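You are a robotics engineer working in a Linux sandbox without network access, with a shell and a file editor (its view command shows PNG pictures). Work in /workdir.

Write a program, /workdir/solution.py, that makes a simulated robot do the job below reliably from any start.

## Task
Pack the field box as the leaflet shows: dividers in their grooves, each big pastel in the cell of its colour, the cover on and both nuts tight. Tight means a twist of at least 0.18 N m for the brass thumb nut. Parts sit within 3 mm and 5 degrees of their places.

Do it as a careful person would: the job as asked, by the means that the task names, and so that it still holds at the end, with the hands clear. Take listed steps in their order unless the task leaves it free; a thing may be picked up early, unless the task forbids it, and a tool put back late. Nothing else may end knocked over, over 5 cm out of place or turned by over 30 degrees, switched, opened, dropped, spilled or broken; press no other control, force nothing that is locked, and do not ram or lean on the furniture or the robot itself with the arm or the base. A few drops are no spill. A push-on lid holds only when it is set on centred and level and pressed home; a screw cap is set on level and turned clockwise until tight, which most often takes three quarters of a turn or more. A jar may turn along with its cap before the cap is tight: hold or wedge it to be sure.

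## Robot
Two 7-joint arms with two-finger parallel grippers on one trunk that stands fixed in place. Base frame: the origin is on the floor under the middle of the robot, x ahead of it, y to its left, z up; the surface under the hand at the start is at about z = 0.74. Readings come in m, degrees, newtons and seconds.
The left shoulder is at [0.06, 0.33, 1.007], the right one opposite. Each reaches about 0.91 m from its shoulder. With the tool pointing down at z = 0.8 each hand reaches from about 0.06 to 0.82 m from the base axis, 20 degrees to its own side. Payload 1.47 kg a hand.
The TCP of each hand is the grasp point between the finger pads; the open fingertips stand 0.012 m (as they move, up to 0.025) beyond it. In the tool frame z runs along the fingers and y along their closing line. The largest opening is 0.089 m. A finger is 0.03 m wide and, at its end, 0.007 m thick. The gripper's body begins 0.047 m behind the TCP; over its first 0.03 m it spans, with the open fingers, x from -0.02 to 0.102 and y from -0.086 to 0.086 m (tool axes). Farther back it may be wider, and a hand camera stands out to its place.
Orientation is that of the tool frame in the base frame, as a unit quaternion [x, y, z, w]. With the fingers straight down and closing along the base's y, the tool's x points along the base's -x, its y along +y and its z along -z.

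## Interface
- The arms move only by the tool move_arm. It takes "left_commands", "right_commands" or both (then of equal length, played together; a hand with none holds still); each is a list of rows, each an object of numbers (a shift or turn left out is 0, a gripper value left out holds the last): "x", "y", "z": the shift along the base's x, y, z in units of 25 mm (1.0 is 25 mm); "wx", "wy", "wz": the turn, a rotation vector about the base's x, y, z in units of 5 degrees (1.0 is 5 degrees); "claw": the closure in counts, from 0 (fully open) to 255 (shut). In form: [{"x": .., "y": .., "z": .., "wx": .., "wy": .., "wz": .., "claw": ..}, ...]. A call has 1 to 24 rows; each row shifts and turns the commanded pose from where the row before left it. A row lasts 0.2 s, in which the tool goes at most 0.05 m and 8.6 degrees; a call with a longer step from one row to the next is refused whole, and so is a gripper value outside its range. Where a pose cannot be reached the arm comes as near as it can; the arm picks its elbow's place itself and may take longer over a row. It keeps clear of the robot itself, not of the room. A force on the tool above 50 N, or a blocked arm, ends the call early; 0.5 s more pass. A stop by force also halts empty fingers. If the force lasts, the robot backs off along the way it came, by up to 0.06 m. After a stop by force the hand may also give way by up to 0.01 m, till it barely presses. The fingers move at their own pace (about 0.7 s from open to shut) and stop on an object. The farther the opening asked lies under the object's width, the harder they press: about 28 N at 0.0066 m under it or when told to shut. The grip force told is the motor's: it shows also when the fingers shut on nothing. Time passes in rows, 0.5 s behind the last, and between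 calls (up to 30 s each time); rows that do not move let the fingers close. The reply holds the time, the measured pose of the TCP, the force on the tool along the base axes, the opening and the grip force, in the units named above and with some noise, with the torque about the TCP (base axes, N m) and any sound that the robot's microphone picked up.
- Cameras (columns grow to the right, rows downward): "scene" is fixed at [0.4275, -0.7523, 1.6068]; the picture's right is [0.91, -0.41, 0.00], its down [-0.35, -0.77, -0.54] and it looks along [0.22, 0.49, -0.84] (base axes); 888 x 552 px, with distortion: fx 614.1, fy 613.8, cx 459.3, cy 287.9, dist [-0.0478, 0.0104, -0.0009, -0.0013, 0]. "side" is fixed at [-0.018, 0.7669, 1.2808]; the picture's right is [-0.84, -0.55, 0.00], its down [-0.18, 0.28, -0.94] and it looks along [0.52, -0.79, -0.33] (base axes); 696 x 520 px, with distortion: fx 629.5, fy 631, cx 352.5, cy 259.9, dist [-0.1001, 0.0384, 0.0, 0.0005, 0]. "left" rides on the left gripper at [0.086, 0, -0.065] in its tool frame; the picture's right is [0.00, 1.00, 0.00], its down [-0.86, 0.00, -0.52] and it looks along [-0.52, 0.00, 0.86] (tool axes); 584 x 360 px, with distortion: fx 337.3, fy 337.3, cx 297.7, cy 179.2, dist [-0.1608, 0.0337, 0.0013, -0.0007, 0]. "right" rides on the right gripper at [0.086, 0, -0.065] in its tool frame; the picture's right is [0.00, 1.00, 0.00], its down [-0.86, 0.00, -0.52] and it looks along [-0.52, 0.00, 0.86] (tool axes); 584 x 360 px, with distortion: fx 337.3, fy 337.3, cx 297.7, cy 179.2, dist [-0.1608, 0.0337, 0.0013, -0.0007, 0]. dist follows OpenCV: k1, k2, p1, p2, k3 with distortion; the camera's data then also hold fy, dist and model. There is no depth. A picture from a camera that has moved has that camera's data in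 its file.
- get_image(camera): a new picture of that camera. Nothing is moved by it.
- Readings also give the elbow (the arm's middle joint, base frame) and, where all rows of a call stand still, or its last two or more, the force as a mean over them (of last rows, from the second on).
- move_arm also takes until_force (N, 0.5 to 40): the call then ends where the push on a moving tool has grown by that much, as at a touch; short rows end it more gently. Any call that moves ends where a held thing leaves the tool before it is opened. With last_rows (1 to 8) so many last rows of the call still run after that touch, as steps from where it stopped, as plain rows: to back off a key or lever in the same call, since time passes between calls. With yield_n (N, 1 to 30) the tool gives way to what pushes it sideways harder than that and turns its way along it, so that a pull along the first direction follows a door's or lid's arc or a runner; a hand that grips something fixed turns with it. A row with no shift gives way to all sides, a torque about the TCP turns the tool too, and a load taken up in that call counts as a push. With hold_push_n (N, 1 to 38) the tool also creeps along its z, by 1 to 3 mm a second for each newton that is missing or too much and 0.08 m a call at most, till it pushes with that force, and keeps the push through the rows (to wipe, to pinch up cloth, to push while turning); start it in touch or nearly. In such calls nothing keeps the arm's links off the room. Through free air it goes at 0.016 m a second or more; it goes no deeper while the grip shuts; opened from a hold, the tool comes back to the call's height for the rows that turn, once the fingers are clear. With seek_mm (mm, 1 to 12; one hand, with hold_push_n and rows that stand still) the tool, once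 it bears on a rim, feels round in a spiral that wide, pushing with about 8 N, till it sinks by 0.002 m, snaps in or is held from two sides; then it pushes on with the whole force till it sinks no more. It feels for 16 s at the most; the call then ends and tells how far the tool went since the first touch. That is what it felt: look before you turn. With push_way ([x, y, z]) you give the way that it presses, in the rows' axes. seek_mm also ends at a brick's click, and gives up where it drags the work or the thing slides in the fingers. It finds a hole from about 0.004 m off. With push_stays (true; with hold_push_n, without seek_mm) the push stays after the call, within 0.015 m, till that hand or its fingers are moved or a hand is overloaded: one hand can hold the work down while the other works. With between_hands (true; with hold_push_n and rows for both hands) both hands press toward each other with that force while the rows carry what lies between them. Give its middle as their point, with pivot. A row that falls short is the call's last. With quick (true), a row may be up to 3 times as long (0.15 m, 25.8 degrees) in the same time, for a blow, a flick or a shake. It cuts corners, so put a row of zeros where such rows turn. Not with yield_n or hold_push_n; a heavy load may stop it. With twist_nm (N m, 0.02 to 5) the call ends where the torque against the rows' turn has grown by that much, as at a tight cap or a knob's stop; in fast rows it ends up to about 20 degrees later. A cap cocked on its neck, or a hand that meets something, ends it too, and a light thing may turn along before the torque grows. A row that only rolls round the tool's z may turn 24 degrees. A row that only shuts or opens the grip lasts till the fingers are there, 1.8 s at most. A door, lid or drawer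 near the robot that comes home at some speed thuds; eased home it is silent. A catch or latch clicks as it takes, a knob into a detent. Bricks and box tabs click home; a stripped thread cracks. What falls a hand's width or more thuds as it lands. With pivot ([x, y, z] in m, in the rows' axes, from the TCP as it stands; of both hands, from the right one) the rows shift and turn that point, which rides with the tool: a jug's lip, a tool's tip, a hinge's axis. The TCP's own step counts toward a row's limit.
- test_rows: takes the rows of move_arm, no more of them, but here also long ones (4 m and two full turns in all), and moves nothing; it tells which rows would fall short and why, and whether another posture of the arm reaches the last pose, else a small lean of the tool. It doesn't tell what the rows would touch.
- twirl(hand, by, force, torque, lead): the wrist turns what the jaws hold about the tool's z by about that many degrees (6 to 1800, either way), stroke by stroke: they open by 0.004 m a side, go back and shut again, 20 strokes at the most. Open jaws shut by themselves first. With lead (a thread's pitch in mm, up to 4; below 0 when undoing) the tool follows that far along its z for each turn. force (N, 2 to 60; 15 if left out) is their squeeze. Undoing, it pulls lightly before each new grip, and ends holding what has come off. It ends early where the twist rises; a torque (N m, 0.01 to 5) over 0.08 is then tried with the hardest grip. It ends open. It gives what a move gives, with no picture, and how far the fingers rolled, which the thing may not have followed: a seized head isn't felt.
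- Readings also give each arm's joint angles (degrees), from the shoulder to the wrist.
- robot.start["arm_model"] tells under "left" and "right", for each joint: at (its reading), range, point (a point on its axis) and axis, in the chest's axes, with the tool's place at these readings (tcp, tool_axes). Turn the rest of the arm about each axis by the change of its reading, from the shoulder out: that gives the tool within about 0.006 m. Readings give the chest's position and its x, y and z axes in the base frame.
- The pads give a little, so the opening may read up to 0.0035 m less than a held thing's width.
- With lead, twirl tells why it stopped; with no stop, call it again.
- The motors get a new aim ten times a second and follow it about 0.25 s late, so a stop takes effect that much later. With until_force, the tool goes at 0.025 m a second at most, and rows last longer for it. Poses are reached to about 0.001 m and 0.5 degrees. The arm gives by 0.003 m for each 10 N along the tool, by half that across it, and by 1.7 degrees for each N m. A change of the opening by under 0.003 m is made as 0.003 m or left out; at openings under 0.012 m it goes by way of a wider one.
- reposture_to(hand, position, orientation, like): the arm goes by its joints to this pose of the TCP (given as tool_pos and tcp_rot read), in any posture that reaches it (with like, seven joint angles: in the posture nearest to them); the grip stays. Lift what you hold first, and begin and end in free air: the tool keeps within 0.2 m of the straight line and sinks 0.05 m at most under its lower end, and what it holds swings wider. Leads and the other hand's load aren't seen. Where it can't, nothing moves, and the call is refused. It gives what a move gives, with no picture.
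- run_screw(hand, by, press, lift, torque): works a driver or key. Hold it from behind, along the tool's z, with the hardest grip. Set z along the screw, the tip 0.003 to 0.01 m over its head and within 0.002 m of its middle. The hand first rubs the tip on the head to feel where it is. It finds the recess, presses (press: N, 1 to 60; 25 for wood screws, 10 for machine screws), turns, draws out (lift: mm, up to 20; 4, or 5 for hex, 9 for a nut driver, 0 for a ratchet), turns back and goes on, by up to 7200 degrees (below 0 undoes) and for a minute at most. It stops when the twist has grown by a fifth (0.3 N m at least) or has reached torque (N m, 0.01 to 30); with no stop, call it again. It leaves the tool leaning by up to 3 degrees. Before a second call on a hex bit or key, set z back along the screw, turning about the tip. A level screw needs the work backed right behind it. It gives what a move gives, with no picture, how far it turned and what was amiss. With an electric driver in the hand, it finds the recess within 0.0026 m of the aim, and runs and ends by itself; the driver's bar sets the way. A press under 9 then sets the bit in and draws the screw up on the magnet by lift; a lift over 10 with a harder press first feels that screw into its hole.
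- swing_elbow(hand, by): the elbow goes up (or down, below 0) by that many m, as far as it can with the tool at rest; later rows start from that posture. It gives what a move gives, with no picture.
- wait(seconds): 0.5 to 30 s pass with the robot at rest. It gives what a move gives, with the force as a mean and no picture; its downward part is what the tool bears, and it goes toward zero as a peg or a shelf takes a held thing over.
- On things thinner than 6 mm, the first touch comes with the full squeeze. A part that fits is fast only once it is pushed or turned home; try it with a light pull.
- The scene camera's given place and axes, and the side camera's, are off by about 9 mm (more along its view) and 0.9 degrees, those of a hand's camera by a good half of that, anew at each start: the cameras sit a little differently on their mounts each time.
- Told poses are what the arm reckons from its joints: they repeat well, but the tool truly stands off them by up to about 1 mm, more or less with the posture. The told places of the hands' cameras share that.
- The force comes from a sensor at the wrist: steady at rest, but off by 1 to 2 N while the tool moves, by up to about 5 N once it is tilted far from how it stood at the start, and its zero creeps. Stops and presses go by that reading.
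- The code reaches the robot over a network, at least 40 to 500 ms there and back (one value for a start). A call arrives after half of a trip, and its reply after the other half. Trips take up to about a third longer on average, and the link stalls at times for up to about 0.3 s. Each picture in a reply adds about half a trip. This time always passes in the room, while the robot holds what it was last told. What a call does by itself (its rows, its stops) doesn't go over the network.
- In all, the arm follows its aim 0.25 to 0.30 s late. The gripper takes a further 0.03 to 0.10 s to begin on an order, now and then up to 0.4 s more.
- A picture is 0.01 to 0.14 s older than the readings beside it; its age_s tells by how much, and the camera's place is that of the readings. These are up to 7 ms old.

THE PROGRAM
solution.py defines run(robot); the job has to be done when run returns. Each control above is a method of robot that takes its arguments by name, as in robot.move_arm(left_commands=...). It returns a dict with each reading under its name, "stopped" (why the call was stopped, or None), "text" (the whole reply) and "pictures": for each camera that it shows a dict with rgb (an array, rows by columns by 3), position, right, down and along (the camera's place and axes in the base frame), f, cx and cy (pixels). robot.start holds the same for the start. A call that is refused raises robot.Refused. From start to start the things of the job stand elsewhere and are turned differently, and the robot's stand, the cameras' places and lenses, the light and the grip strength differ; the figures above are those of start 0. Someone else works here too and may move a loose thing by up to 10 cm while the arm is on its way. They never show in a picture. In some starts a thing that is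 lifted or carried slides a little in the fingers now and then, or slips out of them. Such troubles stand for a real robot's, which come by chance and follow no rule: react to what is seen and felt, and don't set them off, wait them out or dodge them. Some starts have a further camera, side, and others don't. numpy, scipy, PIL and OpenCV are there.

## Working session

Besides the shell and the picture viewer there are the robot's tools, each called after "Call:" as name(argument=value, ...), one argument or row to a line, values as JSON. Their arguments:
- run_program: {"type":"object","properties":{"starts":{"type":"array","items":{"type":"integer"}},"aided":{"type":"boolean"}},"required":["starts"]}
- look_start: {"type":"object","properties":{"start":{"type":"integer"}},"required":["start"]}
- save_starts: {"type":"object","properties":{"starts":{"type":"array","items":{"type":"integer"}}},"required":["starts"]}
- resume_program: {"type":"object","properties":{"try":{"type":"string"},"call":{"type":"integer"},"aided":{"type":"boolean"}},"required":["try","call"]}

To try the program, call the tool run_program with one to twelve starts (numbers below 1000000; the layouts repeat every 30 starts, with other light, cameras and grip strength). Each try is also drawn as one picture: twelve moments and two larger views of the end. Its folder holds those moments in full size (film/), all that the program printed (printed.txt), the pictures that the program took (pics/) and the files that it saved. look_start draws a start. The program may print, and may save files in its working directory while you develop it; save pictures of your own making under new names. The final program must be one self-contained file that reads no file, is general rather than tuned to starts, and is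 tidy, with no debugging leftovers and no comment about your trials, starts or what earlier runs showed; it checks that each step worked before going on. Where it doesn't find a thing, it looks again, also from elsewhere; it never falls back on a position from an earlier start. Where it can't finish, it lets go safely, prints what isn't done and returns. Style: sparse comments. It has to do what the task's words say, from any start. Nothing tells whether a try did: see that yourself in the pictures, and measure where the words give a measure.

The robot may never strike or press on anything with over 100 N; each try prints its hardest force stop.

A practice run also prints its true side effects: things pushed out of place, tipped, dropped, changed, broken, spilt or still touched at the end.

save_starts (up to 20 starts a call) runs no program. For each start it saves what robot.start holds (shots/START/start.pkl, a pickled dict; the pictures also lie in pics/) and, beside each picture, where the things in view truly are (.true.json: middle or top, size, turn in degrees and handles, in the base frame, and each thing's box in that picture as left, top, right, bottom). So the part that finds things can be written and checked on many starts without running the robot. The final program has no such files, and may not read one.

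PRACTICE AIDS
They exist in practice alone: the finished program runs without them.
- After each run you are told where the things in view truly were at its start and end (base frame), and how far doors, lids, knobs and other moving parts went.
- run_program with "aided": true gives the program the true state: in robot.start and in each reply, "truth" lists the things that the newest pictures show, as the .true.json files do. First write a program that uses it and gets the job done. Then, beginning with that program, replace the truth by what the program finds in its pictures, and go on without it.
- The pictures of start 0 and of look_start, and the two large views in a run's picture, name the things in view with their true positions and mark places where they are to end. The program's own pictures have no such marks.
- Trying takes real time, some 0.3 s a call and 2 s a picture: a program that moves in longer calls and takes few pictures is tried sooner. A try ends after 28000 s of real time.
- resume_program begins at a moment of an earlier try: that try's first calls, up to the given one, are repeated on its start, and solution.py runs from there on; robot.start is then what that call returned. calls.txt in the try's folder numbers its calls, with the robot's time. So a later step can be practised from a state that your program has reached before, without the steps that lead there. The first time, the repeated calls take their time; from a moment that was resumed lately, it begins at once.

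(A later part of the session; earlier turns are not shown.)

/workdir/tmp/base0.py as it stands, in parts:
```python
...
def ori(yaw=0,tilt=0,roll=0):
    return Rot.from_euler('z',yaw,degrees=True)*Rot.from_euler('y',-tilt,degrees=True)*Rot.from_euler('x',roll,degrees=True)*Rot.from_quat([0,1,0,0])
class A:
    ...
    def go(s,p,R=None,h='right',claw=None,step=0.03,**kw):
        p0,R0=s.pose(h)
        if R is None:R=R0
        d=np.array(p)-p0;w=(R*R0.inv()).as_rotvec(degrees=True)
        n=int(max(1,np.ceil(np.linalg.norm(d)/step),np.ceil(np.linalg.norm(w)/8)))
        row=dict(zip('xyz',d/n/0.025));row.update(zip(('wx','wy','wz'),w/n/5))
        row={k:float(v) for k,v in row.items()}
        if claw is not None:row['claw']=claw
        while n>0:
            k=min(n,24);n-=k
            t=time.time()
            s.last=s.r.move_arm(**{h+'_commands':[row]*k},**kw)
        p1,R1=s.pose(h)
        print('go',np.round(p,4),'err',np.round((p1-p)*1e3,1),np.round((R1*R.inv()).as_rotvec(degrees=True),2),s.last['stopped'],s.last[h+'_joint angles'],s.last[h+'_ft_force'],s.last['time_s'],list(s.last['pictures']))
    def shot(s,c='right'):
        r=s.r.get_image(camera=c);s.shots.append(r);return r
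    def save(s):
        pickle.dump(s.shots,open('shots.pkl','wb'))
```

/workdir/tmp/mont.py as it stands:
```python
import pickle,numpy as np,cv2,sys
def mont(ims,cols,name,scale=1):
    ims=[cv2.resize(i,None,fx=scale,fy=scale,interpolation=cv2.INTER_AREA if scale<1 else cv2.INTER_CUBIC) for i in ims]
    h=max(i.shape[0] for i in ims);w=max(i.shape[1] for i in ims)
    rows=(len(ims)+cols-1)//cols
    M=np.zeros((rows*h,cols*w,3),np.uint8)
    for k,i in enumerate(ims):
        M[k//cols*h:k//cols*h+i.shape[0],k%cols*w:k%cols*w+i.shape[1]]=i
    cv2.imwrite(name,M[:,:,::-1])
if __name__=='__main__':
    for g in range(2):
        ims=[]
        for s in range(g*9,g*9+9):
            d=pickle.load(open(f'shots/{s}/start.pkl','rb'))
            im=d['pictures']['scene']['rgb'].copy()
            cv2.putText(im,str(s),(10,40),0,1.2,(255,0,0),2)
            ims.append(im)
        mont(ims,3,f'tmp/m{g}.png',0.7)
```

```bash
cd /workdir; d=$(ls -d runs/* | tail -1); cut -c1-150 $d/printed.txt; python3 - $d <<'E'
import pickle,sys
sys.path.insert(0,'tmp')
from mont import mont
S=pickle.load(open(sys.argv[1]+'/shots.pkl','rb'))
ims=[list(s['pictures'].values())[0]['rgb'] for s in S]
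mont(ims[8:16],3,'tmp/a.png',1)
E
```

```text
go [0.35 0.4  1.  ] err [-0.7  0.1  0.5] [-0.11  0.    0.  ] None [24.1, -41.9, -29.5, 142.2, -19.6, 76.6, -174.0] [0.1, 0.1, -0.1] 3.3 []
go [ 0.6 -0.2  0.9] err [ 0.5  0.4 -0.6] [-0.08  0.08 -0.32] None [-34.8, 33.4, 58.9, 100.8, -31.6, 64.3, 124.6] [-0.3, 0.0, -0.3] 6.5 []
wait 7.7 [0.6003, -0.2, 0.8994] [-0.16  0.    0.16] [0.3, 0.4, 0.1] [-0.05, 0.04, -0.01] 0.0887 0.0 None
wait 8.9 [0.6003, -0.2, 0.8995] [-0.16  0.    0.16] [0.2, 0.2, 0.1] [-0.03, 0.03, -0.01] 0.0887 0.1 None
wait 10.1 [0.6003, -0.2, 0.8995] [-0.16  0.    0.16] [0.3, 0.3, 0.0] [-0.04, 0.05, -0.01] 0.0887 0.0 None
zero 11.0 [0.6003, -0.2, 0.8995] [-0.16  0.    0.16] [0.0, 0.2, 0.4] [-0.04, 0.01, -0.01] 0.0887 0.1 None
zero 11.9 [0.6003, -0.2, 0.8995] [-0.16  0.    0.16] [0.1, 0.2, 0.2] [-0.03, 0.01, -0.01] 0.0887 0.1 None
zero 12.9 [0.6003, -0.2, 0.8995] [-0.16  0.    0.16] [0.3, 0.3, 0.2] [-0.05, 0.05, -0.01] 0.0887 0.0 None
x.25 13.8 [0.6003, -0.2, 0.8995] [-0.16  0.    0.16] [0.1, 0.3, 0.4] [-0.04, 0.02, -0.01] 0.0887 0.1 None
x.25 14.8 [0.6003, -0.2, 0.8995] [-0.16  0.    0.16] [0.1, 0.4, 0.0] [-0.06, 0.01, -0.01] 0.0887 0.0 None
x.25 15.8 [0.6003, -0.2, 0.8995] [-0.16  0.    0.16] [0.2, 0.4, 0.1] [-0.06, 0.03, -0.01] 0.0887 0.1 None
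x.25 16.7 [0.6008, -0.2003, 0.8994] [-0.16  0.    0.16] [0.1, 0.0, 0.4] [0.0, 0.02, -0.01] 0.0887 0.1 None
x.25 17.6 [0.6008, -0.2003, 0.8995] [-0.16  0.    0.16] [0.1, -0.2, 0.5] [0.02, 0.01, -0.01] 0.0887 0.0 None
x.25 18.6 [0.6008, -0.2003, 0.8995] [-0.16  0.    0.16] [-0.1, 0.0, 0.1] [-0.01, -0.02, -0.01] 0.0887 0.1 None
-x.25 19.6 [0.6016, -0.1994, 0.8995] [-0.16  0.    0.16] [0.3, -0.1, 0.2] [0.01, 0.05, 0.0] 0.0887 0.1 None
-x.25 20.5 [0.6016, -0.1993, 0.8995] [-0.16  0.    0.16] [0.1, -0.2, -0.1] [0.03, 0.02, 0.0] 0.0887 0.1 None
-x.25 21.5 [0.6011, -0.2002, 0.8997] [-0.16  0.    0.16] [0.4, -0.1, 0.2] [0.02, 0.06, 0.0] 0.0887 0.0 None
-x.25 22.4 [0.601, -0.2002, 0.8996] [-0.16  0.    0.16] [0.4, -0.1, 0.1] [0.02, 0.06, -0.01] 0.0887 0.0 None
-x.25 23.4 [0.6, -0.1996, 0.8994] [-0.16  0.    0.16] [-0.1, 0.2, 0.2] [-0.04, -0.02, -0.01] 0.0887 0.1 None
-x.25 24.3 [0.6001, -0.1997, 0.8993] [-0.16  0.    0.16] [0.2, -0.1, 0.0] [0.02, 0.03, -0.01] 0.0887 0.1 None
z50 25.3 [0.6003, -0.2001, 0.9493] [-0.16  0.    0.16] [0.4, -0.4, -0.5] [0.05, 0.04, 0.0] 0.0887 0.0 None
wait 26.5 [0.6002, -0.1995, 0.9492] [-0.16  0.    0.16] [-0.1, -0.3, 0.0] [0.04, -0.01, 0.0] 0.0887 0.0 None
z50 27.6 [0.6001, -0.2003, 0.8994] [-0.08  0.08  0.16] [-0.2, -0.1, -0.1] [0.0, -0.04, 0.0] 0.0887 0.0 None
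wait 28.8 [0.6, -0.2, 0.8995] [-0.16  0.    0.16] [-0.1, 0.5, 0.5] [-0.07, -0.02, 0.0] 0.0887 0.1 None
z50 29.9 [0.6004, -0.1995, 0.9498] [-0.16  0.    0.16] [-0.4, 0.2, 0.2] [-0.02, -0.06, 0.0] 0.0887 0.2 None
wait 31.1 [0.6005, -0.1997, 0.9497] [-0.16  0.    0.16] [-0.3, 0.1, 0.5] [-0.01, -0.05, -0.01] 0.0887 0.0 None
z50 32.2 [0.6004, -0.2001, 0.8996] [-0.08  0.08  0.16] [0.3, 0.2, -0.1] [-0.05, 0.04, 0.01] 0.0887 0.1 None
wait 33.4 [0.6003, -0.2, 0.8997] [-0.16  0.    0.16] [0.0, 0.2, -0.1] [-0.03, -0.01, 0.0] 0.0887 0.0 None
y100 35.1 [0.6003, -0.0998, 0.8993] [-0.08  0.08  0.16] [-0.2, -0.1, 0.1] [0.02, -0.04, -0.01] 0.0887 0.0 None
wait 36.3 [0.6003, -0.0998, 0.8992] [-0.08 -0.08  0.08] [-0.1, 0.2, 0.1] [-0.03, -0.02, 0.0] 0.0887 0.1 None
y100 38.1 [0.5998, -0.1999, 0.8991] [-0.   -0.16  0.  ] [0.4, 0.0, 0.4] [0.01, 0.05, 0.0] 0.0887 0.1 None
wait 39.3 [0.5999, -0.1996, 0.8991] [-0.   -0.16  0.  ] [0.2, -0.3, 0.0] [0.05, 0.01, 0.0] 0.0887 0.2 None
y100 41.1 [0.6002, -0.0993, 0.8995] [-0.   -0.16  0.  ] [-0.1, -0.2, 0.2] [0.03, -0.02, 0.0] 0.0887 0.0 None
wait 42.3 [0.6002, -0.0998, 0.8993] [-0.   -0.16  0.  ] [0.0, 0.0, 0.2] [0.0, -0.01, 0.0] 0.0887 0.1 None
y100 44.0 [0.6001, -0.2003, 0.8992] [-0.   -0.16  0.  ] [-0.5, -0.1, 0.3] [0.02, -0.08, 0.0] 0.0887 0.0 None
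wait 45.2 [0.6001, -0.1999, 0.899] [-0.   -0.16  0.  ] [-0.5, -0.5, 0.3] [0.08, -0.09, 0.0] 0.0887 0.0 None
wz.2 46.2 [0.6001, -0.1999, 0.8991] [-0.   -0.16  0.  ] [-0.7, -0.1, 0.1] [0.02, -0.11, 0.0] 0.0887 0.0 None
wz.2 47.1 [0.6002, -0.2, 0.8991] [-0.08 -0.08  0.49] [-0.3, -0.1, 0.2] [0.01, -0.05, 0.0] 0.0887 0.0 None
wz.2 48.1 [0.6001, -0.1999, 0.8991] [-0.08 -0.08  0.49] [-0.6, -0.1, 0.2] [0.02, -0.09, 0.01] 0.0887 0.1 None
wz.2 49.0 [0.6001, -0.1999, 0.8991] [-0.08 -0.08  0.49] [-0.6, -0.3, 0.2] [0.04, -0.09, 0.01] 0.0887 0.0 None
go [ 0.35 -0.3   0.9 ] err [-0.2  0.5 -0.4] [ 0.08 -0.24  0.49] None [-123.0, 46.5, 131.6, 155.1, -36.7, 64.8, 126.1] [-0.4, 0.2, 0.1] 51.6 []
go [ 0.35 -0.3   0.78] err [ 0.2 -0.1  1.3] [-0.08  0.41  0.  ] None [-111.6, 23.6, 108.5, 162.1, -42.9, 34.0, 126.2] [-0.3, 0.2, 0.3] 53.1 []
claw 0 54.1 [0.3502, -0.3002, 0.7813] [0.   0.32 0.  ] [0.1, -0.2, 0.1] [0.03, 0.01, 0.0] 0.0887 0.1 None
touch 56.6 [0.3502, -0.2994, 0.7524] [0.   0.16 0.  ] [-0.4, 0.3, 1.6] [0.1, -0.14, 0.06] 0.0887 0.4 stopped in row 8 (right hand): the force on the t
wait 57.9 [0.3503, -0.2997, 0.7524] [0.   0.16 0.  ] [-0.6, -0.1, 0.5] [0.07, -0.08, 0.01] 0.0887 0.1 None
go [ 0.35 -0.3   0.78] err [-0.5 -0.7 -0.4] [0.   0.16 0.  ] None [-112.1, 23.0, 108.8, 162.4, -42.6, 33.0, 125.8] [0.0, 0.1, 0.2] 58.8 []
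claw 60 60.0 [0.3495, -0.3007, 0.7795] [0.   0.32 0.  ] [-0.1, -0.1, 0.4] [0.01, -0.01, 0.0] 0.068 0.0 None
touch 62.2 [0.3495, -0.3003, 0.7596] [0.   0.16 0.  ] [0.3, -0.4, 0.4] [0.07, 0.03, -0.01] 0.0692 2.3 stopped in row 6 (right hand): the force on the 
wait 63.4 [0.3498, -0.3005, 0.7593] [0. 0. 0.] [-0.7, 0.2, 1.3] [0.04, -0.07, -0.01] 0.068 0.3 None
go [ 0.35 -0.3   0.78] err [-0.3  0.  -0.1] [-0.   -0.16  0.  ] None [-112.4, 22.9, 109.1, 162.5, -42.8, 32.8, 126.1] [-0.1, -0.5, 0.2] 64.3 []
claw 120 65.5 [0.3497, -0.3001, 0.7799] [0. 0. 0.] [0.1, -0.2, 0.1] [0.04, 0.01, 0.0] 0.0467 0.1 None
touch 67.5 [0.3508, -0.2998, 0.7634] [ 0.    0.   -0.16] [-0.2, -0.6, 2.7] [0.03, -0.02, 0.02] 0.0467 0.1 stopped in row 5 (right hand): the force on 
wait 68.7 [0.3508, -0.2998, 0.7634] [0. 0. 0.] [-0.2, 0.2, 0.8] [0.04, -0.06, 0.0] 0.0467 0.4 None
go [ 0.35 -0.3   0.78] err [-1.1 -0.3 -0.1] [-0.   -0.16  0.  ] None [-112.8, 23.2, 109.4, 162.7, -43.1, 32.9, 126.3] [0.2, -0.4, 0.2] 69.7 []
claw 160 70.8 [0.349, -0.3004, 0.7798] [0. 0. 0.] [0.2, -0.4, 0.2] [0.07, 0.02, 0.0] 0.0328 0.1 None
touch 72.8 [0.3494, -0.3003, 0.7649] [0. 0. 0.] [0.1, -0.5, 0.2] [0.09, 0.01, 0.0] 0.0328 0.0 stopped in row 5 (right hand): the force on the tool cha
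wait 74.0 [0.3497, -0.3003, 0.7649] [0. 0. 0.] [0.1, -0.5, 1.2] [0.1, 0.06, 0.0] 0.0328 0.0 None
go [ 0.35 -0.3   0.78] err [-0.9  0.2 -0.3] [-0.   -0.16  0.  ] None [-112.5, 23.0, 109.2, 162.7, -43.0, 32.7, 126.3] [-0.2, -0.2, 0.1] 75.0 []
claw 190 76.1 [0.3498, -0.2997, 0.7795] [ 0.    0.   -0.16] [-0.5, 0.0, 0.2] [0.0, -0.08, 0.0] 0.0228 0.0 None
touch 78.1 [0.3492, -0.2998, 0.7652] [ 0.    0.   -0.16] [0.0, -0.6, 1.3] [0.04, 0.0, 0.01] 0.0228 0.1 stopped in row 5 (right hand): the force on the
wait 79.3 [0.3493, -0.2998, 0.7652] [ 0.    0.   -0.16] [-0.3, -0.1, 0.5] [0.05, 0.01, 0.0] 0.0228 0.1 None
go [ 0.35 -0.3   0.78] err [-0.1 -0.2 -0.5] [-0.   -0.16 -0.16] None [-112.2, 22.8, 108.9, 162.5, -42.8, 32.6, 126.2] [-0.3, 0.2, 0.1] 80.3 []
claw 220 81.4 [0.35, -0.3003, 0.7796] [ 0.    0.   -0.16] [-0.4, 0.2, 0.1] [-0.03, -0.07, 0.0] 0.0116 0.0 None
touch 83.3 [0.3502, -0.3001, 0.7654] [ 0.    0.   -0.16] [-0.3, 0.1, 0.1] [-0.01, -0.06, 0.0] 0.0116 0.0 stopped in row 5 (right hand): the force on t
wait 84.5 [0.3504, -0.3001, 0.7655] [ 0.    0.   -0.16] [-0.4, -0.2, 0.1] [0.04, -0.07, 0.0] 0.0116 0.2 None
go [ 0.35 -0.3   0.78] err [ 0.1  0.  -0.2] [-0.   -0.16 -0.16] None [-112.3, 22.9, 109.0, 162.5, -42.9, 32.7, 126.3] [0.1, 0.3, 0.1] 85.5 []
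claw 240 86.6 [0.3501, -0.3001, 0.7797] [-0.   -0.16 -0.16] [0.2, 0.0, 0.1] [0.01, 0.02, 0.0] 0.0056 0.1 None
touch 88.6 [0.3505, -0.2994, 0.7649] [ 0.    0.   -0.16] [0.3, -0.2, 0.9] [0.05, 0.01, -0.01] 0.0056 0.1 stopped in row 5 (right hand): the force on t
wait 89.8 [0.3505, -0.2996, 0.7649] [-0.   -0.16 -0.16] [0.2, 0.2, 0.5] [0.01, 0.03, 0.0] 0.0056 0.0 None
go [ 0.35 -0.3   0.78] err [-0.2  0.1 -0.2] [-0.16  0.32  0.32] None [-111.8, 22.9, 108.8, 162.2, -42.5, 33.3, 125.8] [-0.4, -0.4, 0.0] 90.9 []
claw 255 92.0 [0.3496, -0.3004, 0.7801] [-0.24  0.41  0.32] [-0.2, -0.5, 0.4] [0.09, -0.03, -0.01] 0.0 22.4 None
touch 94.0 [0.3499, -0.2998, 0.7644] [-0.08  0.41  0.32] [0.1, -0.6, 0.9] [0.07, -0.02, -0.01] 0.0 22.8 stopped in row 5 (right hand): the force on th
wait 95.2 [0.3499, -0.2999, 0.7644] [-0.24  0.41  0.32] [-0.3, 0.2, 0.9] [0.01, -0.03, 0.0] 0.0 22.9 None
go [ 0.35 -0.3   0.78] err [-0.6 -0.1  0.4] [ 0.24 -0.41 -0.16] None [-113.1, 23.4, 109.4, 162.8, -43.4, 32.6, 126.5] [-0.5, 0.3, 0.2] 96.2 []
time_s: 96.2
left_tool_pos: [0.3499, 0.4, 1.0007]
left_tcp_rot: [0.0, 1.0, 0.0, 0.0]
left_ft_force: [-0.4, 0.1, -0.1]
left_torque: [-0.01, -0.07, 0.0]
left_gripper_width: 0.0887
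left_grasp_force: 0.2
left_joint angles: [24.0, -41.7, -29.4, 142.1, -19.6, 76.5, -174.0]
left_elbow: [-0.0759, 0.4189, 1.2561]
right_tool_pos: [0.3494, -0.3001, 0.7804]
right_tcp_rot: [-0.706, 0.708, -0.001, 0.004]
right_ft_force: [-0.5, 0.3, 0.2]
right_torque: [-0.02, -0.06, 0.0]
right_gripper_width: 0.0
right_grasp_force: 22.5
right_joint angles: [-113.1, 23.4, 109.4, 162.8, -43.4, 32.6, 126.5]
right_elbow: [0.066, -0.4418, 1.2829]
right joints allow a turn about the tool's z of: [60.0, -320.0]
chest position: [-0.0, 0.0002, 1.0072]
chest axes: [[1.0, 0.0, 0.0001], [0.0, 1.0, 0.0], [-0.0001, 0.0, 1.0]]
stops so far: 1, the hardest at 50 N
go [ 0.45 -0.1   0.95] err [ 0.7  0.3 -1. ] [-0.23  0.11  0.11] None [-57.3, 29.3, 97.9, 120.3, -31.7, 67.7, 54.8] [0.3, 0.0, -0.4] 99.3 []
go [0.45 0.13 0.97] err [-31.5  80.7  10.3] [12.18 12.31 26.21] None [102.0, -115.8, -57.1, 143.1, -72.0, 94.4, -175.4] [-0.2, 0.1, 0.1] 102.2 []
go [ 0.45 -0.1   0.95] err [ 0.4 -0.2  0.2] [-0.24 -0.08 -0.16] None [-71.3, 8.8, 104.5, 121.9, -10.0, 60.7, 128.6] [0.2, 0.2, -0.3] 110.5 []
```

View /workdir/tmp/a.png

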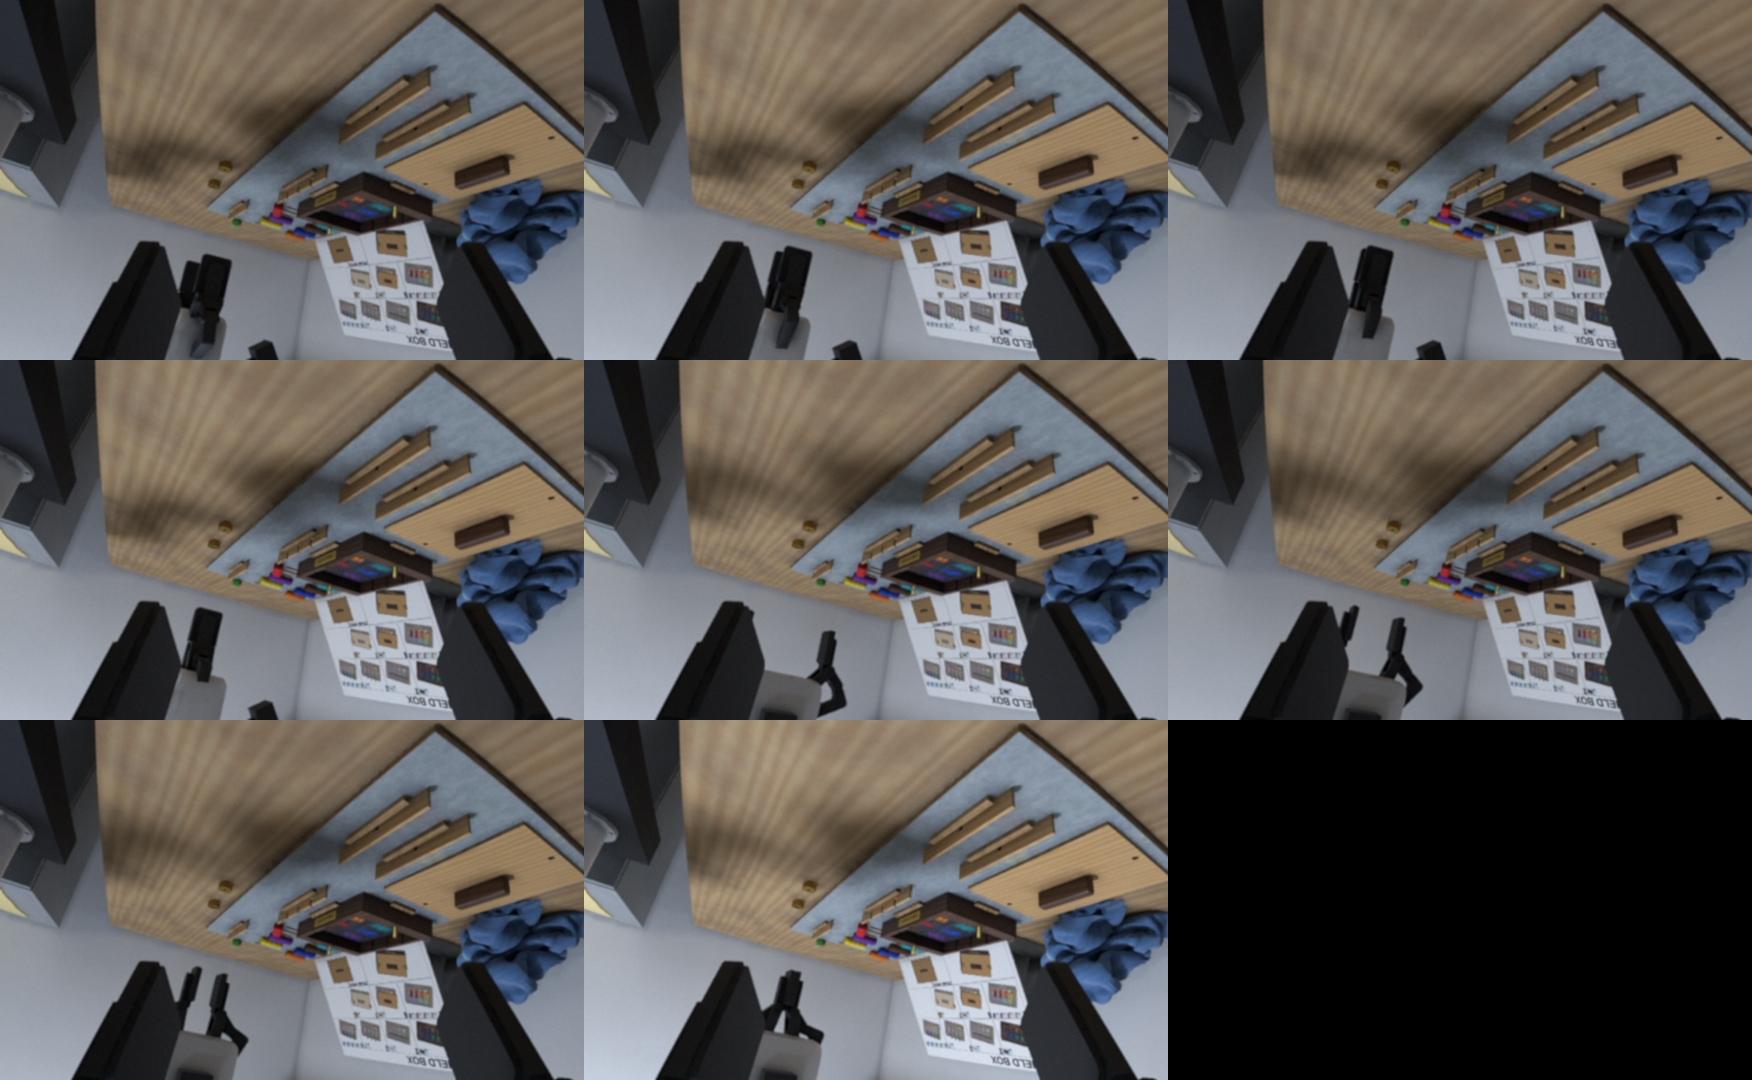

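```bash
cd /workdir; sed -i "s/        print('go',/        LOG('go',/" tmp/base0.py; cat >> tmp/base0.py <<'E'
def LOG(*a):
    print(*a,file=open('log.txt','a'))
E
cat tmp/base0.py > solution.py; cat >> solution.py <<'E'
def run(robot):
    a=A(robot)
    a.go([0.35,0.40,1.0],h='left')
    def view(t,yaw,d,tilt=0,ang=28):
        R=ori(yaw,tilt)
        # target on a ray `ang` degrees off the tool axis
        c=np.array(t)-R.apply([-np.sin(np.radians(ang))*d,0,np.cos(np.radians(ang))*d])
        p=c-R.apply([0.086,0,-0.064])
        a.go(p,R);a.last=robot.wait(seconds=0.5);a.shot()
    a.go([0.6,-0.2,0.95],ori(60))
    for yaw in (10,60,120,180,240,300):
        a.go([0.73,-0.2,0.90],ori(yaw));a.last=robot.wait(seconds=0.5);a.shot()
    for yaw in (270,180,90):
        view([0.731,-0.2,0.78],yaw,0.15)
    view([0.731,-0.2,0.78],180,0.22,-20)
    view([0.731,-0.2,0.78],270,0.2,-20)
    view([0.731,-0.2,0.78],90,0.2,20)
    view([0.731,-0.2,0.78],20,0.2,20)
    view([0.598,-0.2,0.76],10,0.14,15)
    view([0.598,-0.2,0.76],90,0.14,0)
    view([0.598,-0.2,0.76],180,0.15,0)
    view([0.58,0.06,0.76],180,0.15,0)
    view([0.58,0.06,0.76],90,0.15,0)
    view([0.74,0.055,0.76],90,0.22,15)
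    view([0.74,0.055,0.76],45,0.22,15)
    a.go([0.5,-0.2,0.95],ori(45))
    view([0.475,-0.263,0.747],45,0.12,0)
    view([0.475,-0.263,0.747],45,0.14,25,42)
    view([0.475,-0.263,0.747],135,0.12,0)
    a.go([0.6,-0.4,0.95],ori(90))
    view([0.70,-0.45,0.76],90,0.16)
    view([0.70,-0.45,0.76],180,0.16)
    view([0.70,-0.45,0.76],0,0.16)
    view([0.9,-0.4,0.8],0,0.4,10,40)
    view([0.9,-0.15,0.8],10,0.4,10,40)
    a.save()
E
```

```text
(no output)
```

Call:
run_program(
  starts=[0],
)

```text
start 0: the program ran to its end; ended at 111 s after 88 calls; force stops 0; side effects: none; picture: runs/005_start0/film.png
truly, at the start (base frame, m): long divider middle [0.598, -0.2, 0.763], turned -90.0 degrees; short divider middle [0.613, 0.06, 0.763], turned -90.0 degrees; short divider middle [0.555, 0.06, 0.763], turned -90.0 degrees; short divider middle [0.568, -0.46, 0.763], turned -90.0 degrees; big yellow pastel middle [0.668, -0.484, 0.761], turned 0.0 degrees; big orange pastel middle [0.768, -0.541, 0.761], turned 0.0 degrees; big red pastel middle [0.632, -0.366, 0.762], turned -69.0 degrees; big brown pastel middle [0.768, -0.427, 0.761], turned 0.0 degrees; big green pastel middle [0.609, -0.594, 0.757], turned -69.0 degrees; big teal pastel middle [0.768, -0.37, 0.761], turned 0.0 degrees; big blue pastel middle [0.768, -0.484, 0.761], turned 0.0 degrees; big purple pastel middle [0.668, -0.427, 0.761], turned 0.0 degrees; field box cover middle [0.741, 0.055, 0.767], turned -90.0 degrees; brass thumb nut middle [0.475, -0.263, 0.747], turned 106.0 degrees; brass thumb nut middle [0.482, -0.373, 0.747], turned -57.0 degrees; packing board middle [0.673, -0.2, 0.749], turned -90.0 degrees
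truly, at the end (base frame, m): long divider middle [0.598, -0.2, 0.763], turned -90.0 degrees; short divider middle [0.613, 0.06, 0.763], turned -90.0 degrees; short divider middle [0.555, 0.06, 0.763], turned -90.0 degrees; short divider middle [0.568, -0.46, 0.763], turned -90.0 degrees; big yellow pastel middle [0.668, -0.484, 0.761], turned 0.0 degrees; big orange pastel middle [0.768, -0.541, 0.761], turned 0.0 degrees; big red pastel middle [0.632, -0.366, 0.762], turned -69.0 degrees; big brown pastel middle [0.768, -0.427, 0.761], turned 0.0 degrees; big green pastel middle [0.609, -0.594, 0.757], turned -69.0 degrees; big teal pastel middle [0.768, -0.37, 0.761], turned 0.0 degrees; big blue pastel middle [0.768, -0.484, 0.761], turned 0.0 degrees; big purple pastel middle [0.668, -0.427, 0.761], turned 0.0 degrees; field box cover middle [0.741, 0.055, 0.767], turned -90.0 degrees; brass thumb nut middle [0.475, -0.263, 0.747], turned 106.0 degrees; brass thumb nut middle [0.482, -0.373, 0.747], turned -57.0 degrees; walnut field box middle [0.731, -0.2, 0.777], turned -90.0 degrees
```

```bash
cd /workdir; d=$(ls -d runs/* | tail -1); cut -c1-130 $d/log.txt; python3 - $d <<'E'
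import pickle,sys,cv2
sys.path.insert(0,'tmp')
from mont import mont
S=pickle.load(open(sys.argv[1]+'/shots.pkl','rb'))
ims=[cv2.putText(list(s['pictures'].values())[0]['rgb'].copy(),str(i),(10,40),0,1.2,(255,0,0),2) for i,s in enumerate(S)]
mont(ims,5,'tmp/a.png',0.68)
E
```

```text
go [0.35 0.4  1.  ] err [-0.7  0.1  0.5] [-0.11  0.    0.  ] None [24.1, -41.9, -29.5, 142.2, -19.6, 76.6, -174.0] [0.1, 0.1, -0.1
go [ 0.6  -0.2   0.95] err [ 0.6  0.  -0.1] [ 0.06 -0.1  -0.16] None [-37.0, 30.9, 62.9, 96.7, -29.0, 70.5, 152.8] [0.4, 0.5, -0.5
go [ 0.73 -0.2   0.9 ] err [-0.9 -1.1  1.4] [-0.22 -0.13 -0.02] None [19.7, 49.4, -16.7, 56.4, 12.9, 75.6, 175.4] [-0.2, -0.1, 0.0
go [ 0.73 -0.2   0.9 ] err [ 0.   0.6 -1.2] [-0.11  0.2  -0.16] None [15.6, 49.7, -8.7, 55.2, 6.7, 75.8, 128.3] [0.3, 0.0, 0.2] 13
go [ 0.73 -0.2   0.9 ] err [0.1 0.6 0. ] [-0.14  0.21  0.51] None [10.5, 49.3, 1.0, 55.2, -0.8, 75.6, 70.9] [0.0, 0.2, 0.0] 17.5 [
go [ 0.73 -0.2   0.9 ] err [-0.2 -0.7 -0.2] [0.   0.34 0.11] None [5.6, 49.9, 10.3, 54.9, -8.1, 76.2, 14.2] [0.1, -0.1, 0.1] 21.4 
go [ 0.73 -0.2   0.9 ] err [0.3 0.2 0.6] [0.26 0.02 0.1 ] None [0.8, 50.6, 19.7, 55.2, -15.2, 76.4, -42.8] [-0.1, -0.2, 0.2] 25.2 
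go [ 0.73 -0.2   0.9 ] err [-0.7  0.6 -0.8] [ 0.26 -0.02  0.16] None [-3.5, 51.8, 28.6, 55.7, -22.5, 77.1, -99.9] [0.2, 0.1, -0.3]
go [ 0.731  -0.2156  0.8484] err [ 0.6 -0.6  0.1] [0.08 0.08 0.08] None [-4.3, 53.0, 25.0, 61.2, -21.0, 70.0, -71.2] [-0.2, 0.4, 0
go [ 0.7154 -0.2     0.8484] err [-0.3  0.8  0.3] [-0.   -0.   -0.34] None [5.6, 47.0, 9.0, 68.2, -7.3, 65.3, 15.2] [0.2, -0.1, 0.
go [ 0.731  -0.1844  0.8484] err [-0.1 -0.2  0.1] [-0.24 -0.08 -0.32] None [16.4, 52.2, -7.5, 59.1, 6.0, 69.0, 100.0] [-0.1, 0.2, 
go [ 0.7027 -0.2     0.9083] err [-0.3  0.   0.6] [-0.23 -0.04 -0.04] None [5.8, 26.2, 7.6, 98.6, -12.9, 36.3, 21.1] [-0.2, -0.1, 
go [ 0.731  -0.2311  0.8885] err [-0.1 -0.2 -1. ] [-0.3  -0.03  0.16] None [-17.9, 50.8, 34.7, 65.2, -7.1, 67.7, -82.3] [-0.5, -0.
go [ 0.731  -0.2459  0.8831] err [-0.4  6.   2. ] [  0.1   21.63 -59.77] None [-30.4, 95.3, 117.5, 61.2, -90.7, 101.2, -175.3] [-0
go [ 0.6878 -0.2157  0.8831] err [ 0.1 -0.5 -0.2] [-0.29 -0.16 -0.29] None [-46.5, 96.3, 107.3, 99.4, -104.1, 90.9, -150.1] [0.3, 
go [ 0.6021 -0.1993  0.8228] err [-0.4 -0.2 -0. ] [ 0.11 -0.21 -0.16] None [-53.6, 98.3, 100.6, 116.2, -104.7, 93.4, -130.0] [-0.3
go [ 0.598  -0.1797  0.8196] err [  2.1 -10.3   1. ] [  5.53  -4.7  -36.46] None [-49.8, 85.9, 94.5, 107.6, -87.9, 86.6, -175.3] [
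go [ 0.5824 -0.2     0.8284] err [17.6  9.9 -7.8] [   8.79    0.85 -126.47] None [-49.9, 86.0, 94.5, 107.7, -87.9, 86.6, -175.3] [
go [0.5644 0.06   0.8284] err [  35.6 -250.1   -7.8] [   8.79    0.85 -126.47] None [-49.9, 86.0, 94.5, 107.7, -87.9, 86.6, -175.3
go [0.58   0.0756 0.8284] err [  19.9 -262.9   -7.9] [  5.61  -4.62 -36.1 ] None [-49.5, 85.9, 94.4, 107.5, -87.8, 86.5, -175.5] [
go [0.74   0.0046 0.8813] err [-138.4 -186.7  -60.1] [ -8.89   0.14 -36.42] None [-48.1, 90.8, 97.7, 106.9, -91.7, 91.2, -175.3] [
go [0.7044 0.0194 0.8813] err [-0.2 -1.5  1.1] [-0.37 -0.09  0.28] None [-6.7, 85.7, 100.2, 60.5, -93.8, 86.4, -171.3] [-0.3, -0.1
go [ 0.5  -0.2   0.95] err [ 0.  -0.5  0.5] [-0.41  0.08 -0.23] None [-52.3, 82.7, 114.3, 114.0, -72.7, 109.1, -158.6] [0.3, 0.2, 
go [ 0.496 -0.242  0.789] err [ 0.   0.9 -0.7] [ 0.    0.   -0.08] None [-64.4, 96.2, 96.8, 126.9, -90.9, 99.1, -162.8] [-0.1, -0.
go [ 0.4581 -0.2799  0.78  ] err [-0.4  0.1  0.3] [-0.09 -0.09  0.65] None [-99.0, 95.5, 83.8, 149.7, -100.8, 66.7, -174.3] [-0.9,
go [ 0.454 -0.242  0.789] err [  3.9 -37.1  -8.4] [ 26.63  -0.16 -85.3 ] None [-96.4, 81.7, 82.5, 148.7, -94.9, 55.0, -175.3] [-0.
go [ 0.6  -0.4   0.95] err [-140.4  119.9 -167.8] [ 22.78  -9.59 -41.22] None [-95.1, 73.0, 81.3, 148.3, -91.1, 47.0, -175.1] [-0.
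go [ 0.7    -0.4391  0.8373] err [-238.4  158.2  -55. ] [ 22.96  -9.6  -41.16] None [-95.0, 73.2, 81.3, 148.0, -91.0, 47.0, -175.4
go [ 0.6891 -0.45    0.8373] err [-227.5  169.1  -55. ] [  28.26   11.45 -129.29] None [-95.0, 73.2, 81.3, 148.0, -91.0, 47.0, -17
go [ 0.7109 -0.45    0.8373] err [ 0.7 -0.7  0.1] [0.   0.34 0.11] None [-46.2, 69.3, 71.9, 66.9, -63.7, 82.9, -164.4] [0.1, 0.0, 
go [ 0.6894 -0.4     1.009 ] err [-0.4 -0.8 -0.1] [ 0.01  0.13 -0.11] None [-55.6, 55.1, 86.4, 77.9, -58.9, 84.8, -157.5] [0.2, -0
go [ 0.6926 -0.1866  1.009 ] err [ 0.9 -1.6  0.3] [ 0.21 -0.11 -0.43] None [-31.9, 55.0, 83.2, 72.8, -59.6, 85.6, -149.4] [0.6, -0
```

View /workdir/tmp/a.png

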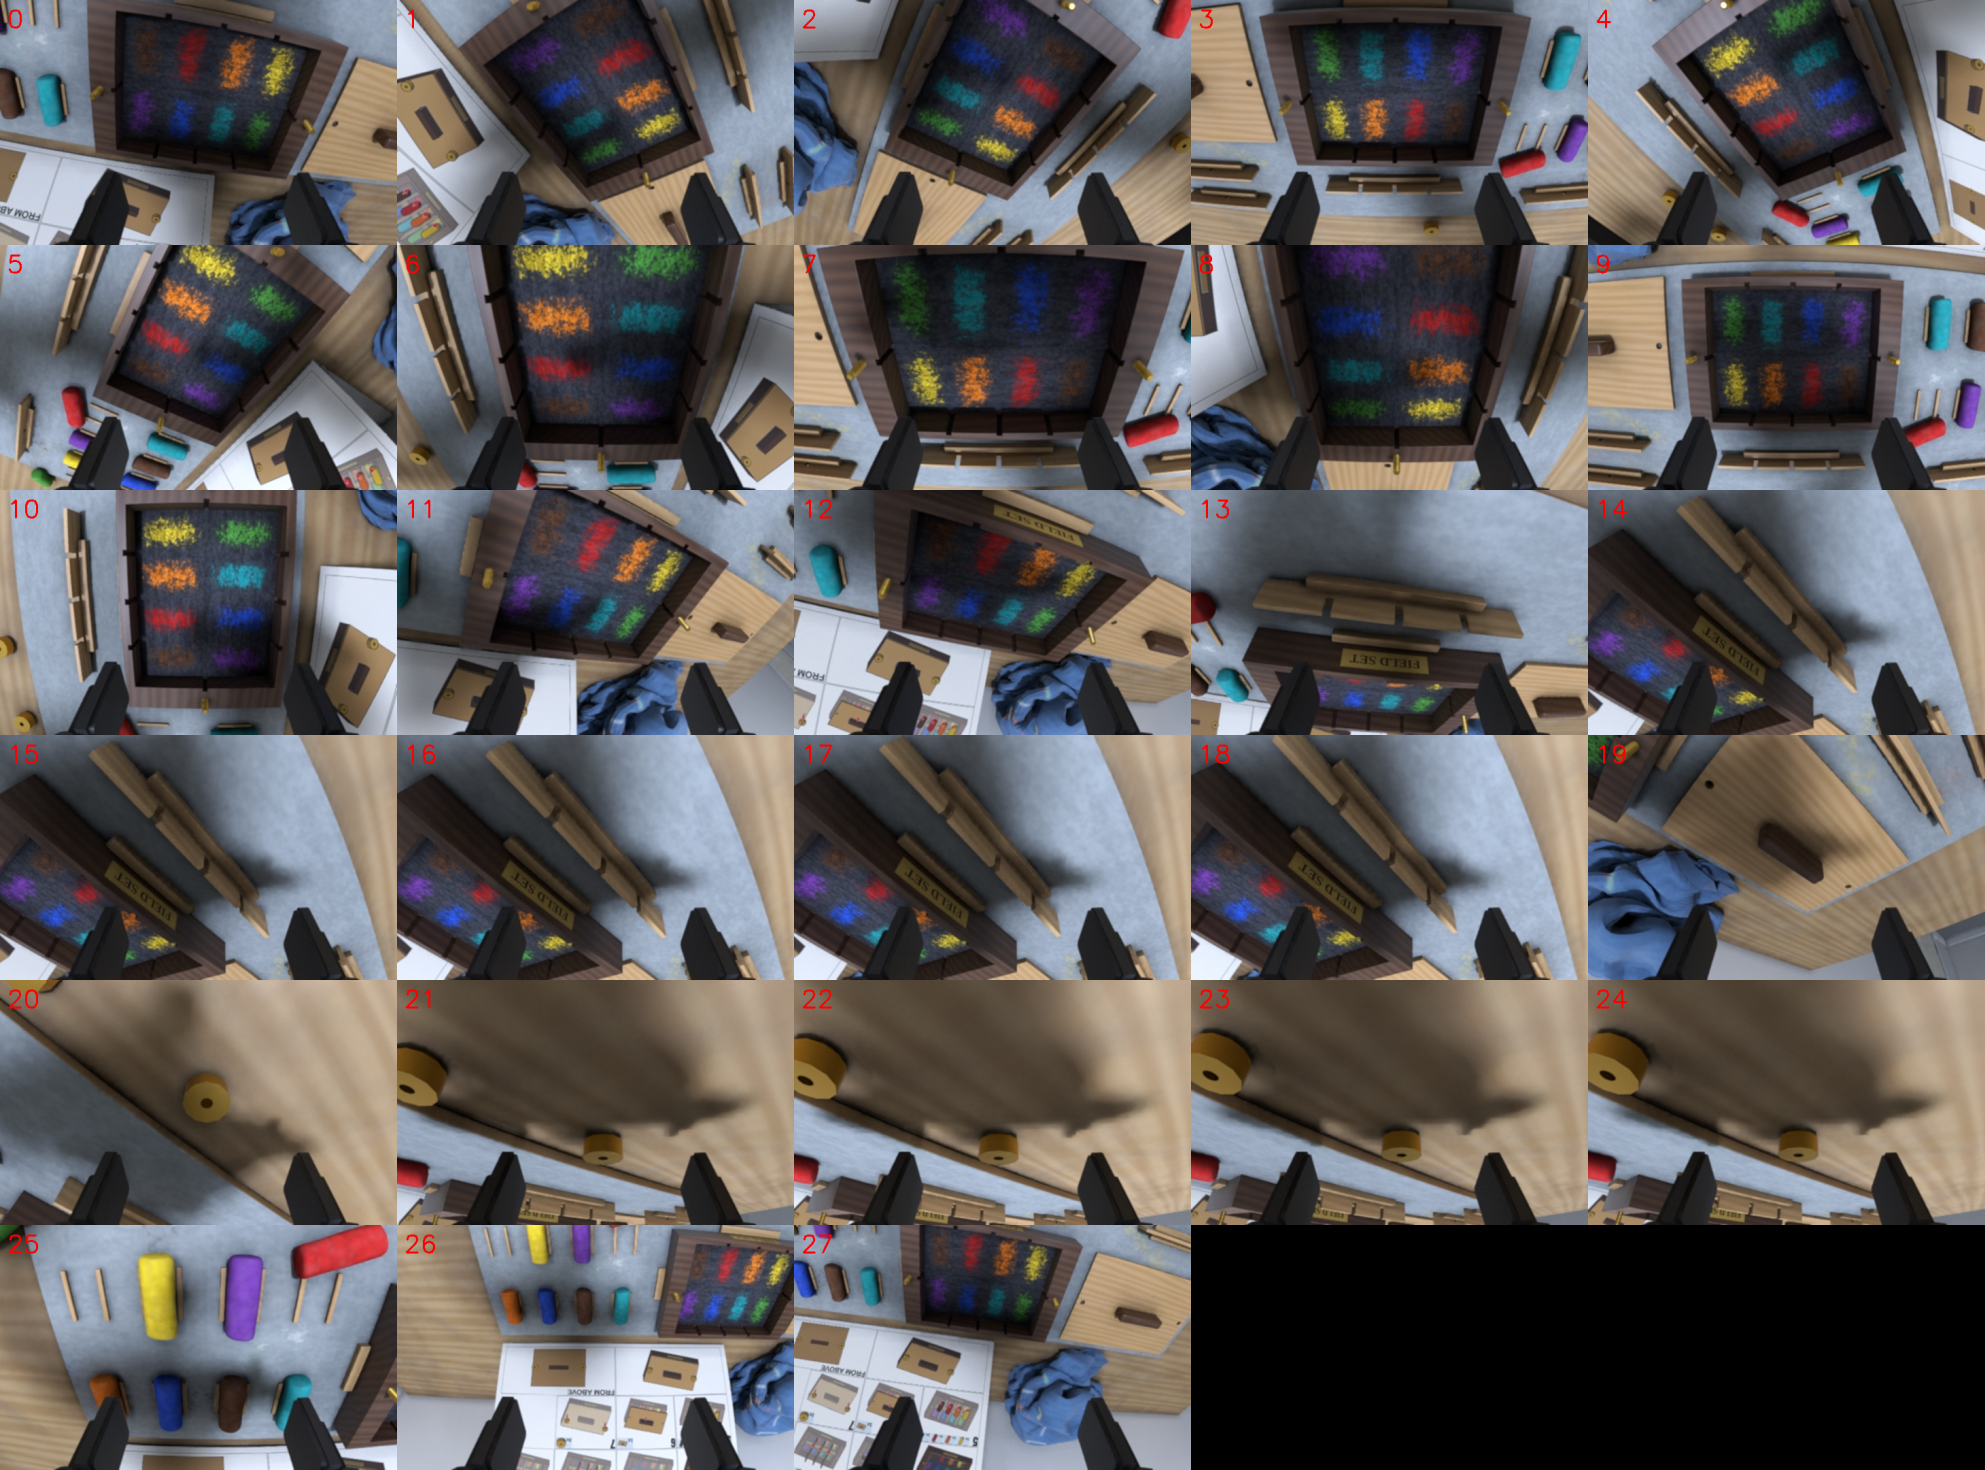

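```bash
cd /workdir; cat > tmp/geo.py <<'E'
import pickle,numpy as np,cv2
from scipy.spatial.transform import Rotation as Rot
from scipy.optimize import least_squares
def camT(p):
    M=np.c_[p['right'],p['down'],p['along']];u,_,v=np.linalg.svd(M);T=np.eye(4);T[:3,:3]=u@v;T[:3,3]=p['position'];return T
def K(p):return np.array([[p['f'],0,p['cx']],[0,p['fy'],p['cy']],[0,0,1]])
def se3(x):
    T=np.eye(4);T[:3,:3]=Rot.from_rotvec(x[3:6]).as_matrix();T[:3,3]=x[:3];return T
def proj(p,T,P):
    c=(P-T[:3,3])@T[:3,:3];x=c[...,0]/c[...,2];y=c[...,1]/c[...,2];k1,k2,p1,p2,k3=p['dist'];r=x*x+y*y;g=1+r*(k1+r*(k2+r*k3))
    return np.stack([p['f']*(x*g+2*p1*x*y+p2*(r+2*x*x))+p['cx'],p['fy']*(y*g+p1*(r+2*y*y)+2*p2*x*y)+p['cy']],-1)
def rays(p,uv):
    n=cv2.undistortPointsIter(np.asarray(uv,float).reshape(-1,1,2),K(p),np.array(p['dist']),None,None,(3,30,1e-8)).reshape(-1,2)
    return np.c_[n,np.ones(len(n))]
def ortho(p,T,o,a,b,na,nb):
    g=o+np.arange(na)[None,:,None]*a+np.arange(nb)[:,None,None]*b
    uv=proj(p,T,g).astype(np.float32)
    return cv2.remap(p['rgb'],uv[...,0],uv[...,1],cv2.INTER_CUBIC)
E
cat > tmp/ba.py <<'E'
import sys;sys.path.insert(0,'tmp')
from geo import *
Ms=[]
for s in range(30):
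    d=pickle.load(open(f'shots/{s}/start.pkl','rb'))
    for h in ('left','right'):
        T=np.eye(4);T[:3,:3]=Rot.from_quat(d[h+'_tcp_rot']).as_matrix();T[:3,3]=d[h+'_tool_pos']
        Ms.append(np.linalg.inv(T)@camT(d['pictures'][h]))
print(np.round(np.mean(Ms,0),5))
S=[s['pictures']['right'] for s in pickle.load(open('runs/005_start0/shots.pkl','rb'))][:12]
Ts=[camT(p) for p in S]
# patches on the box floor, matched in orthophotos
X=np.zeros(6);zf=0.757
for it in range(4):
    D=se3(X);res=0.0003
    O=[cv2.cvtColor(ortho(p,T@D,np.array([0.671,-0.275,zf]),np.array([res,0,0]),np.array([0,res,0]),400,500),cv2.COLOR_RGB2GRAY).astype(np.float32) for p,T in zip(S,Ts)]
    O=[cv2.GaussianBlur(o,(0,0),1.5)-cv2.GaussianBlur(o,(0,0),8) for o in O]
    obs=[];pts=[]
    for cx in (50,110,290,350):
      for cy in (45,180,320,455):
        t=O[9][cy-25:cy+26,cx-25:cx+26];w=60 if it==0 else 12
        for i,o in enumerate(O):
            o=cv2.copyMakeBorder(o,100,100,100,100,0)
            r=cv2.matchTemplate(o[cy+75-w:cy+126+w,cx+75-w:cx+126+w],t,cv2.TM_CCOEFF_NORMED);_,m,_,(u,v)=cv2.minMaxLoc(r)
            if m<0.7 or not(0<u<2*w and 0<v<2*w):continue
            du=(r[v,u-1]-r[v,u+1])/(2*(r[v,u-1]-2*m+r[v,u+1]));dv=(r[v-1,u]-r[v+1,u])/(2*(r[v-1,u]-2*m+r[v+1,u]))
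            P=np.array([0.671+(cx+u+du-w)*res,-0.275+(cy+v+dv-w)*res,zf])
            obs.append((i,len(pts),*proj(S[i],Ts[i]@D,P)))
        pts.append([0.671+cx*res,-0.275+cy*res])
    obs=np.array(obs);n=len(pts)
    def f(x,per=False):
        D=se3(x[:6]);P=np.c_[x[7:7+2*n].reshape(-1,2),np.full(n,x[6])];r=[]
        for i in range(len(S)):
            o=obs[obs[:,0]==i];T=Ts[i]@D
            if per:T=T@se3(x[7+2*n+6*i:13+2*n+6*i])
            r.append((proj(S[i],T,P[o[:,1].astype(int)])-o[:,2:]).ravel())
        if per:r.append(x[7+2*n:]/np.tile([.001]*3+[.002]*3,len(S))*.15)
        return np.concatenate(r)
    s=least_squares(f,np.r_[X,zf,np.ravel(pts)],loss='soft_l1',f_scale=.5,x_scale=.001);X=s.x[:6];zf=s.x[6]
    print(len(obs),np.round(X[:3]*1e3,2),np.round(np.degrees(X[3:]),2),zf,np.median(abs(s.fun)),s.fun.std())
s=least_squares(f,np.r_[s.x,np.zeros(6*len(S))],args=(True,),loss='soft_l1',f_scale=.3,x_scale=.001)
print(np.round(s.x[:3]*1e3,2),np.round(np.degrees(s.x[3:6]),2),s.x[6],np.median(abs(s.fun)))
E_=s.x[7+2*n:].reshape(-1,6);print(np.c_[np.round(E_[:,:3]*1e3,2),np.round(np.degrees(E_[:,3:]),2)])
pickle.dump((s.x[:6],E_),open('tmp/he0.pkl','wb'))
E
python3 tmp/ba.py
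```

```text
[[ 8.0000e-05 -8.5592e-01 -5.1711e-01  8.6250e-02]
 [ 1.0000e+00  7.0000e-05  3.0000e-05 -1.0000e-05]
 [ 1.0000e-05 -5.1711e-01  8.5592e-01 -6.3810e-02]
 [ 0.0000e+00  0.0000e+00  0.0000e+00  1.0000e+00]]
188 [ -2.85  -4.63 -11.24] [-0.59  0.1  -0.58] 0.7583482591625085 0.1203341180737425 0.20158801792408915
192 [ -2.79  -4.52 -11.06] [-0.56  0.1  -0.64] 0.7584006155789366 0.11492474734292557 0.20356923009088615
192 [ -2.79  -4.52 -11.08] [-0.56  0.1  -0.63] 0.7583865962791072 0.11392886544282987 0.204251319979807
192 [ -2.79  -4.52 -11.08] [-0.56  0.1  -0.63] 0.758384530922205 0.11595953296196626 0.20437952957873903
[ -2.35  -4.13 -11.61] [-0.48 -0.06 -0.31] 0.7584209151689805 0.02319049184369123
[[-0.09  0.08 -0.14 -0.03  0.01  0.01]
 [-0.13 -0.11  0.05 -0.04 -0.01 -0.01]
 [-0.09  0.23 -0.09  0.03 -0.01 -0.01]
 [-0.02  0.09  0.1  -0.    0.01  0.  ]
 [ 0.09  0.1   0.07  0.01  0.01  0.02]
 [ 0.05 -0.09  0.   -0.01  0.04  0.02]
 [-0.01  0.01  0.02  0.01 -0.    0.01]
 [-0.41 -0.06 -0.08  0.01  0.01 -0.01]
 [ 0.15 -0.1  -0.02  0.02  0.   -0.01]
 [ 0.24  0.01  0.    0.   -0.02 -0.02]
 [ 0.19 -0.01  0.02  0.03 -0.01 -0.  ]
 [ 0.04 -0.15  0.05 -0.04 -0.03  0.01]]
```

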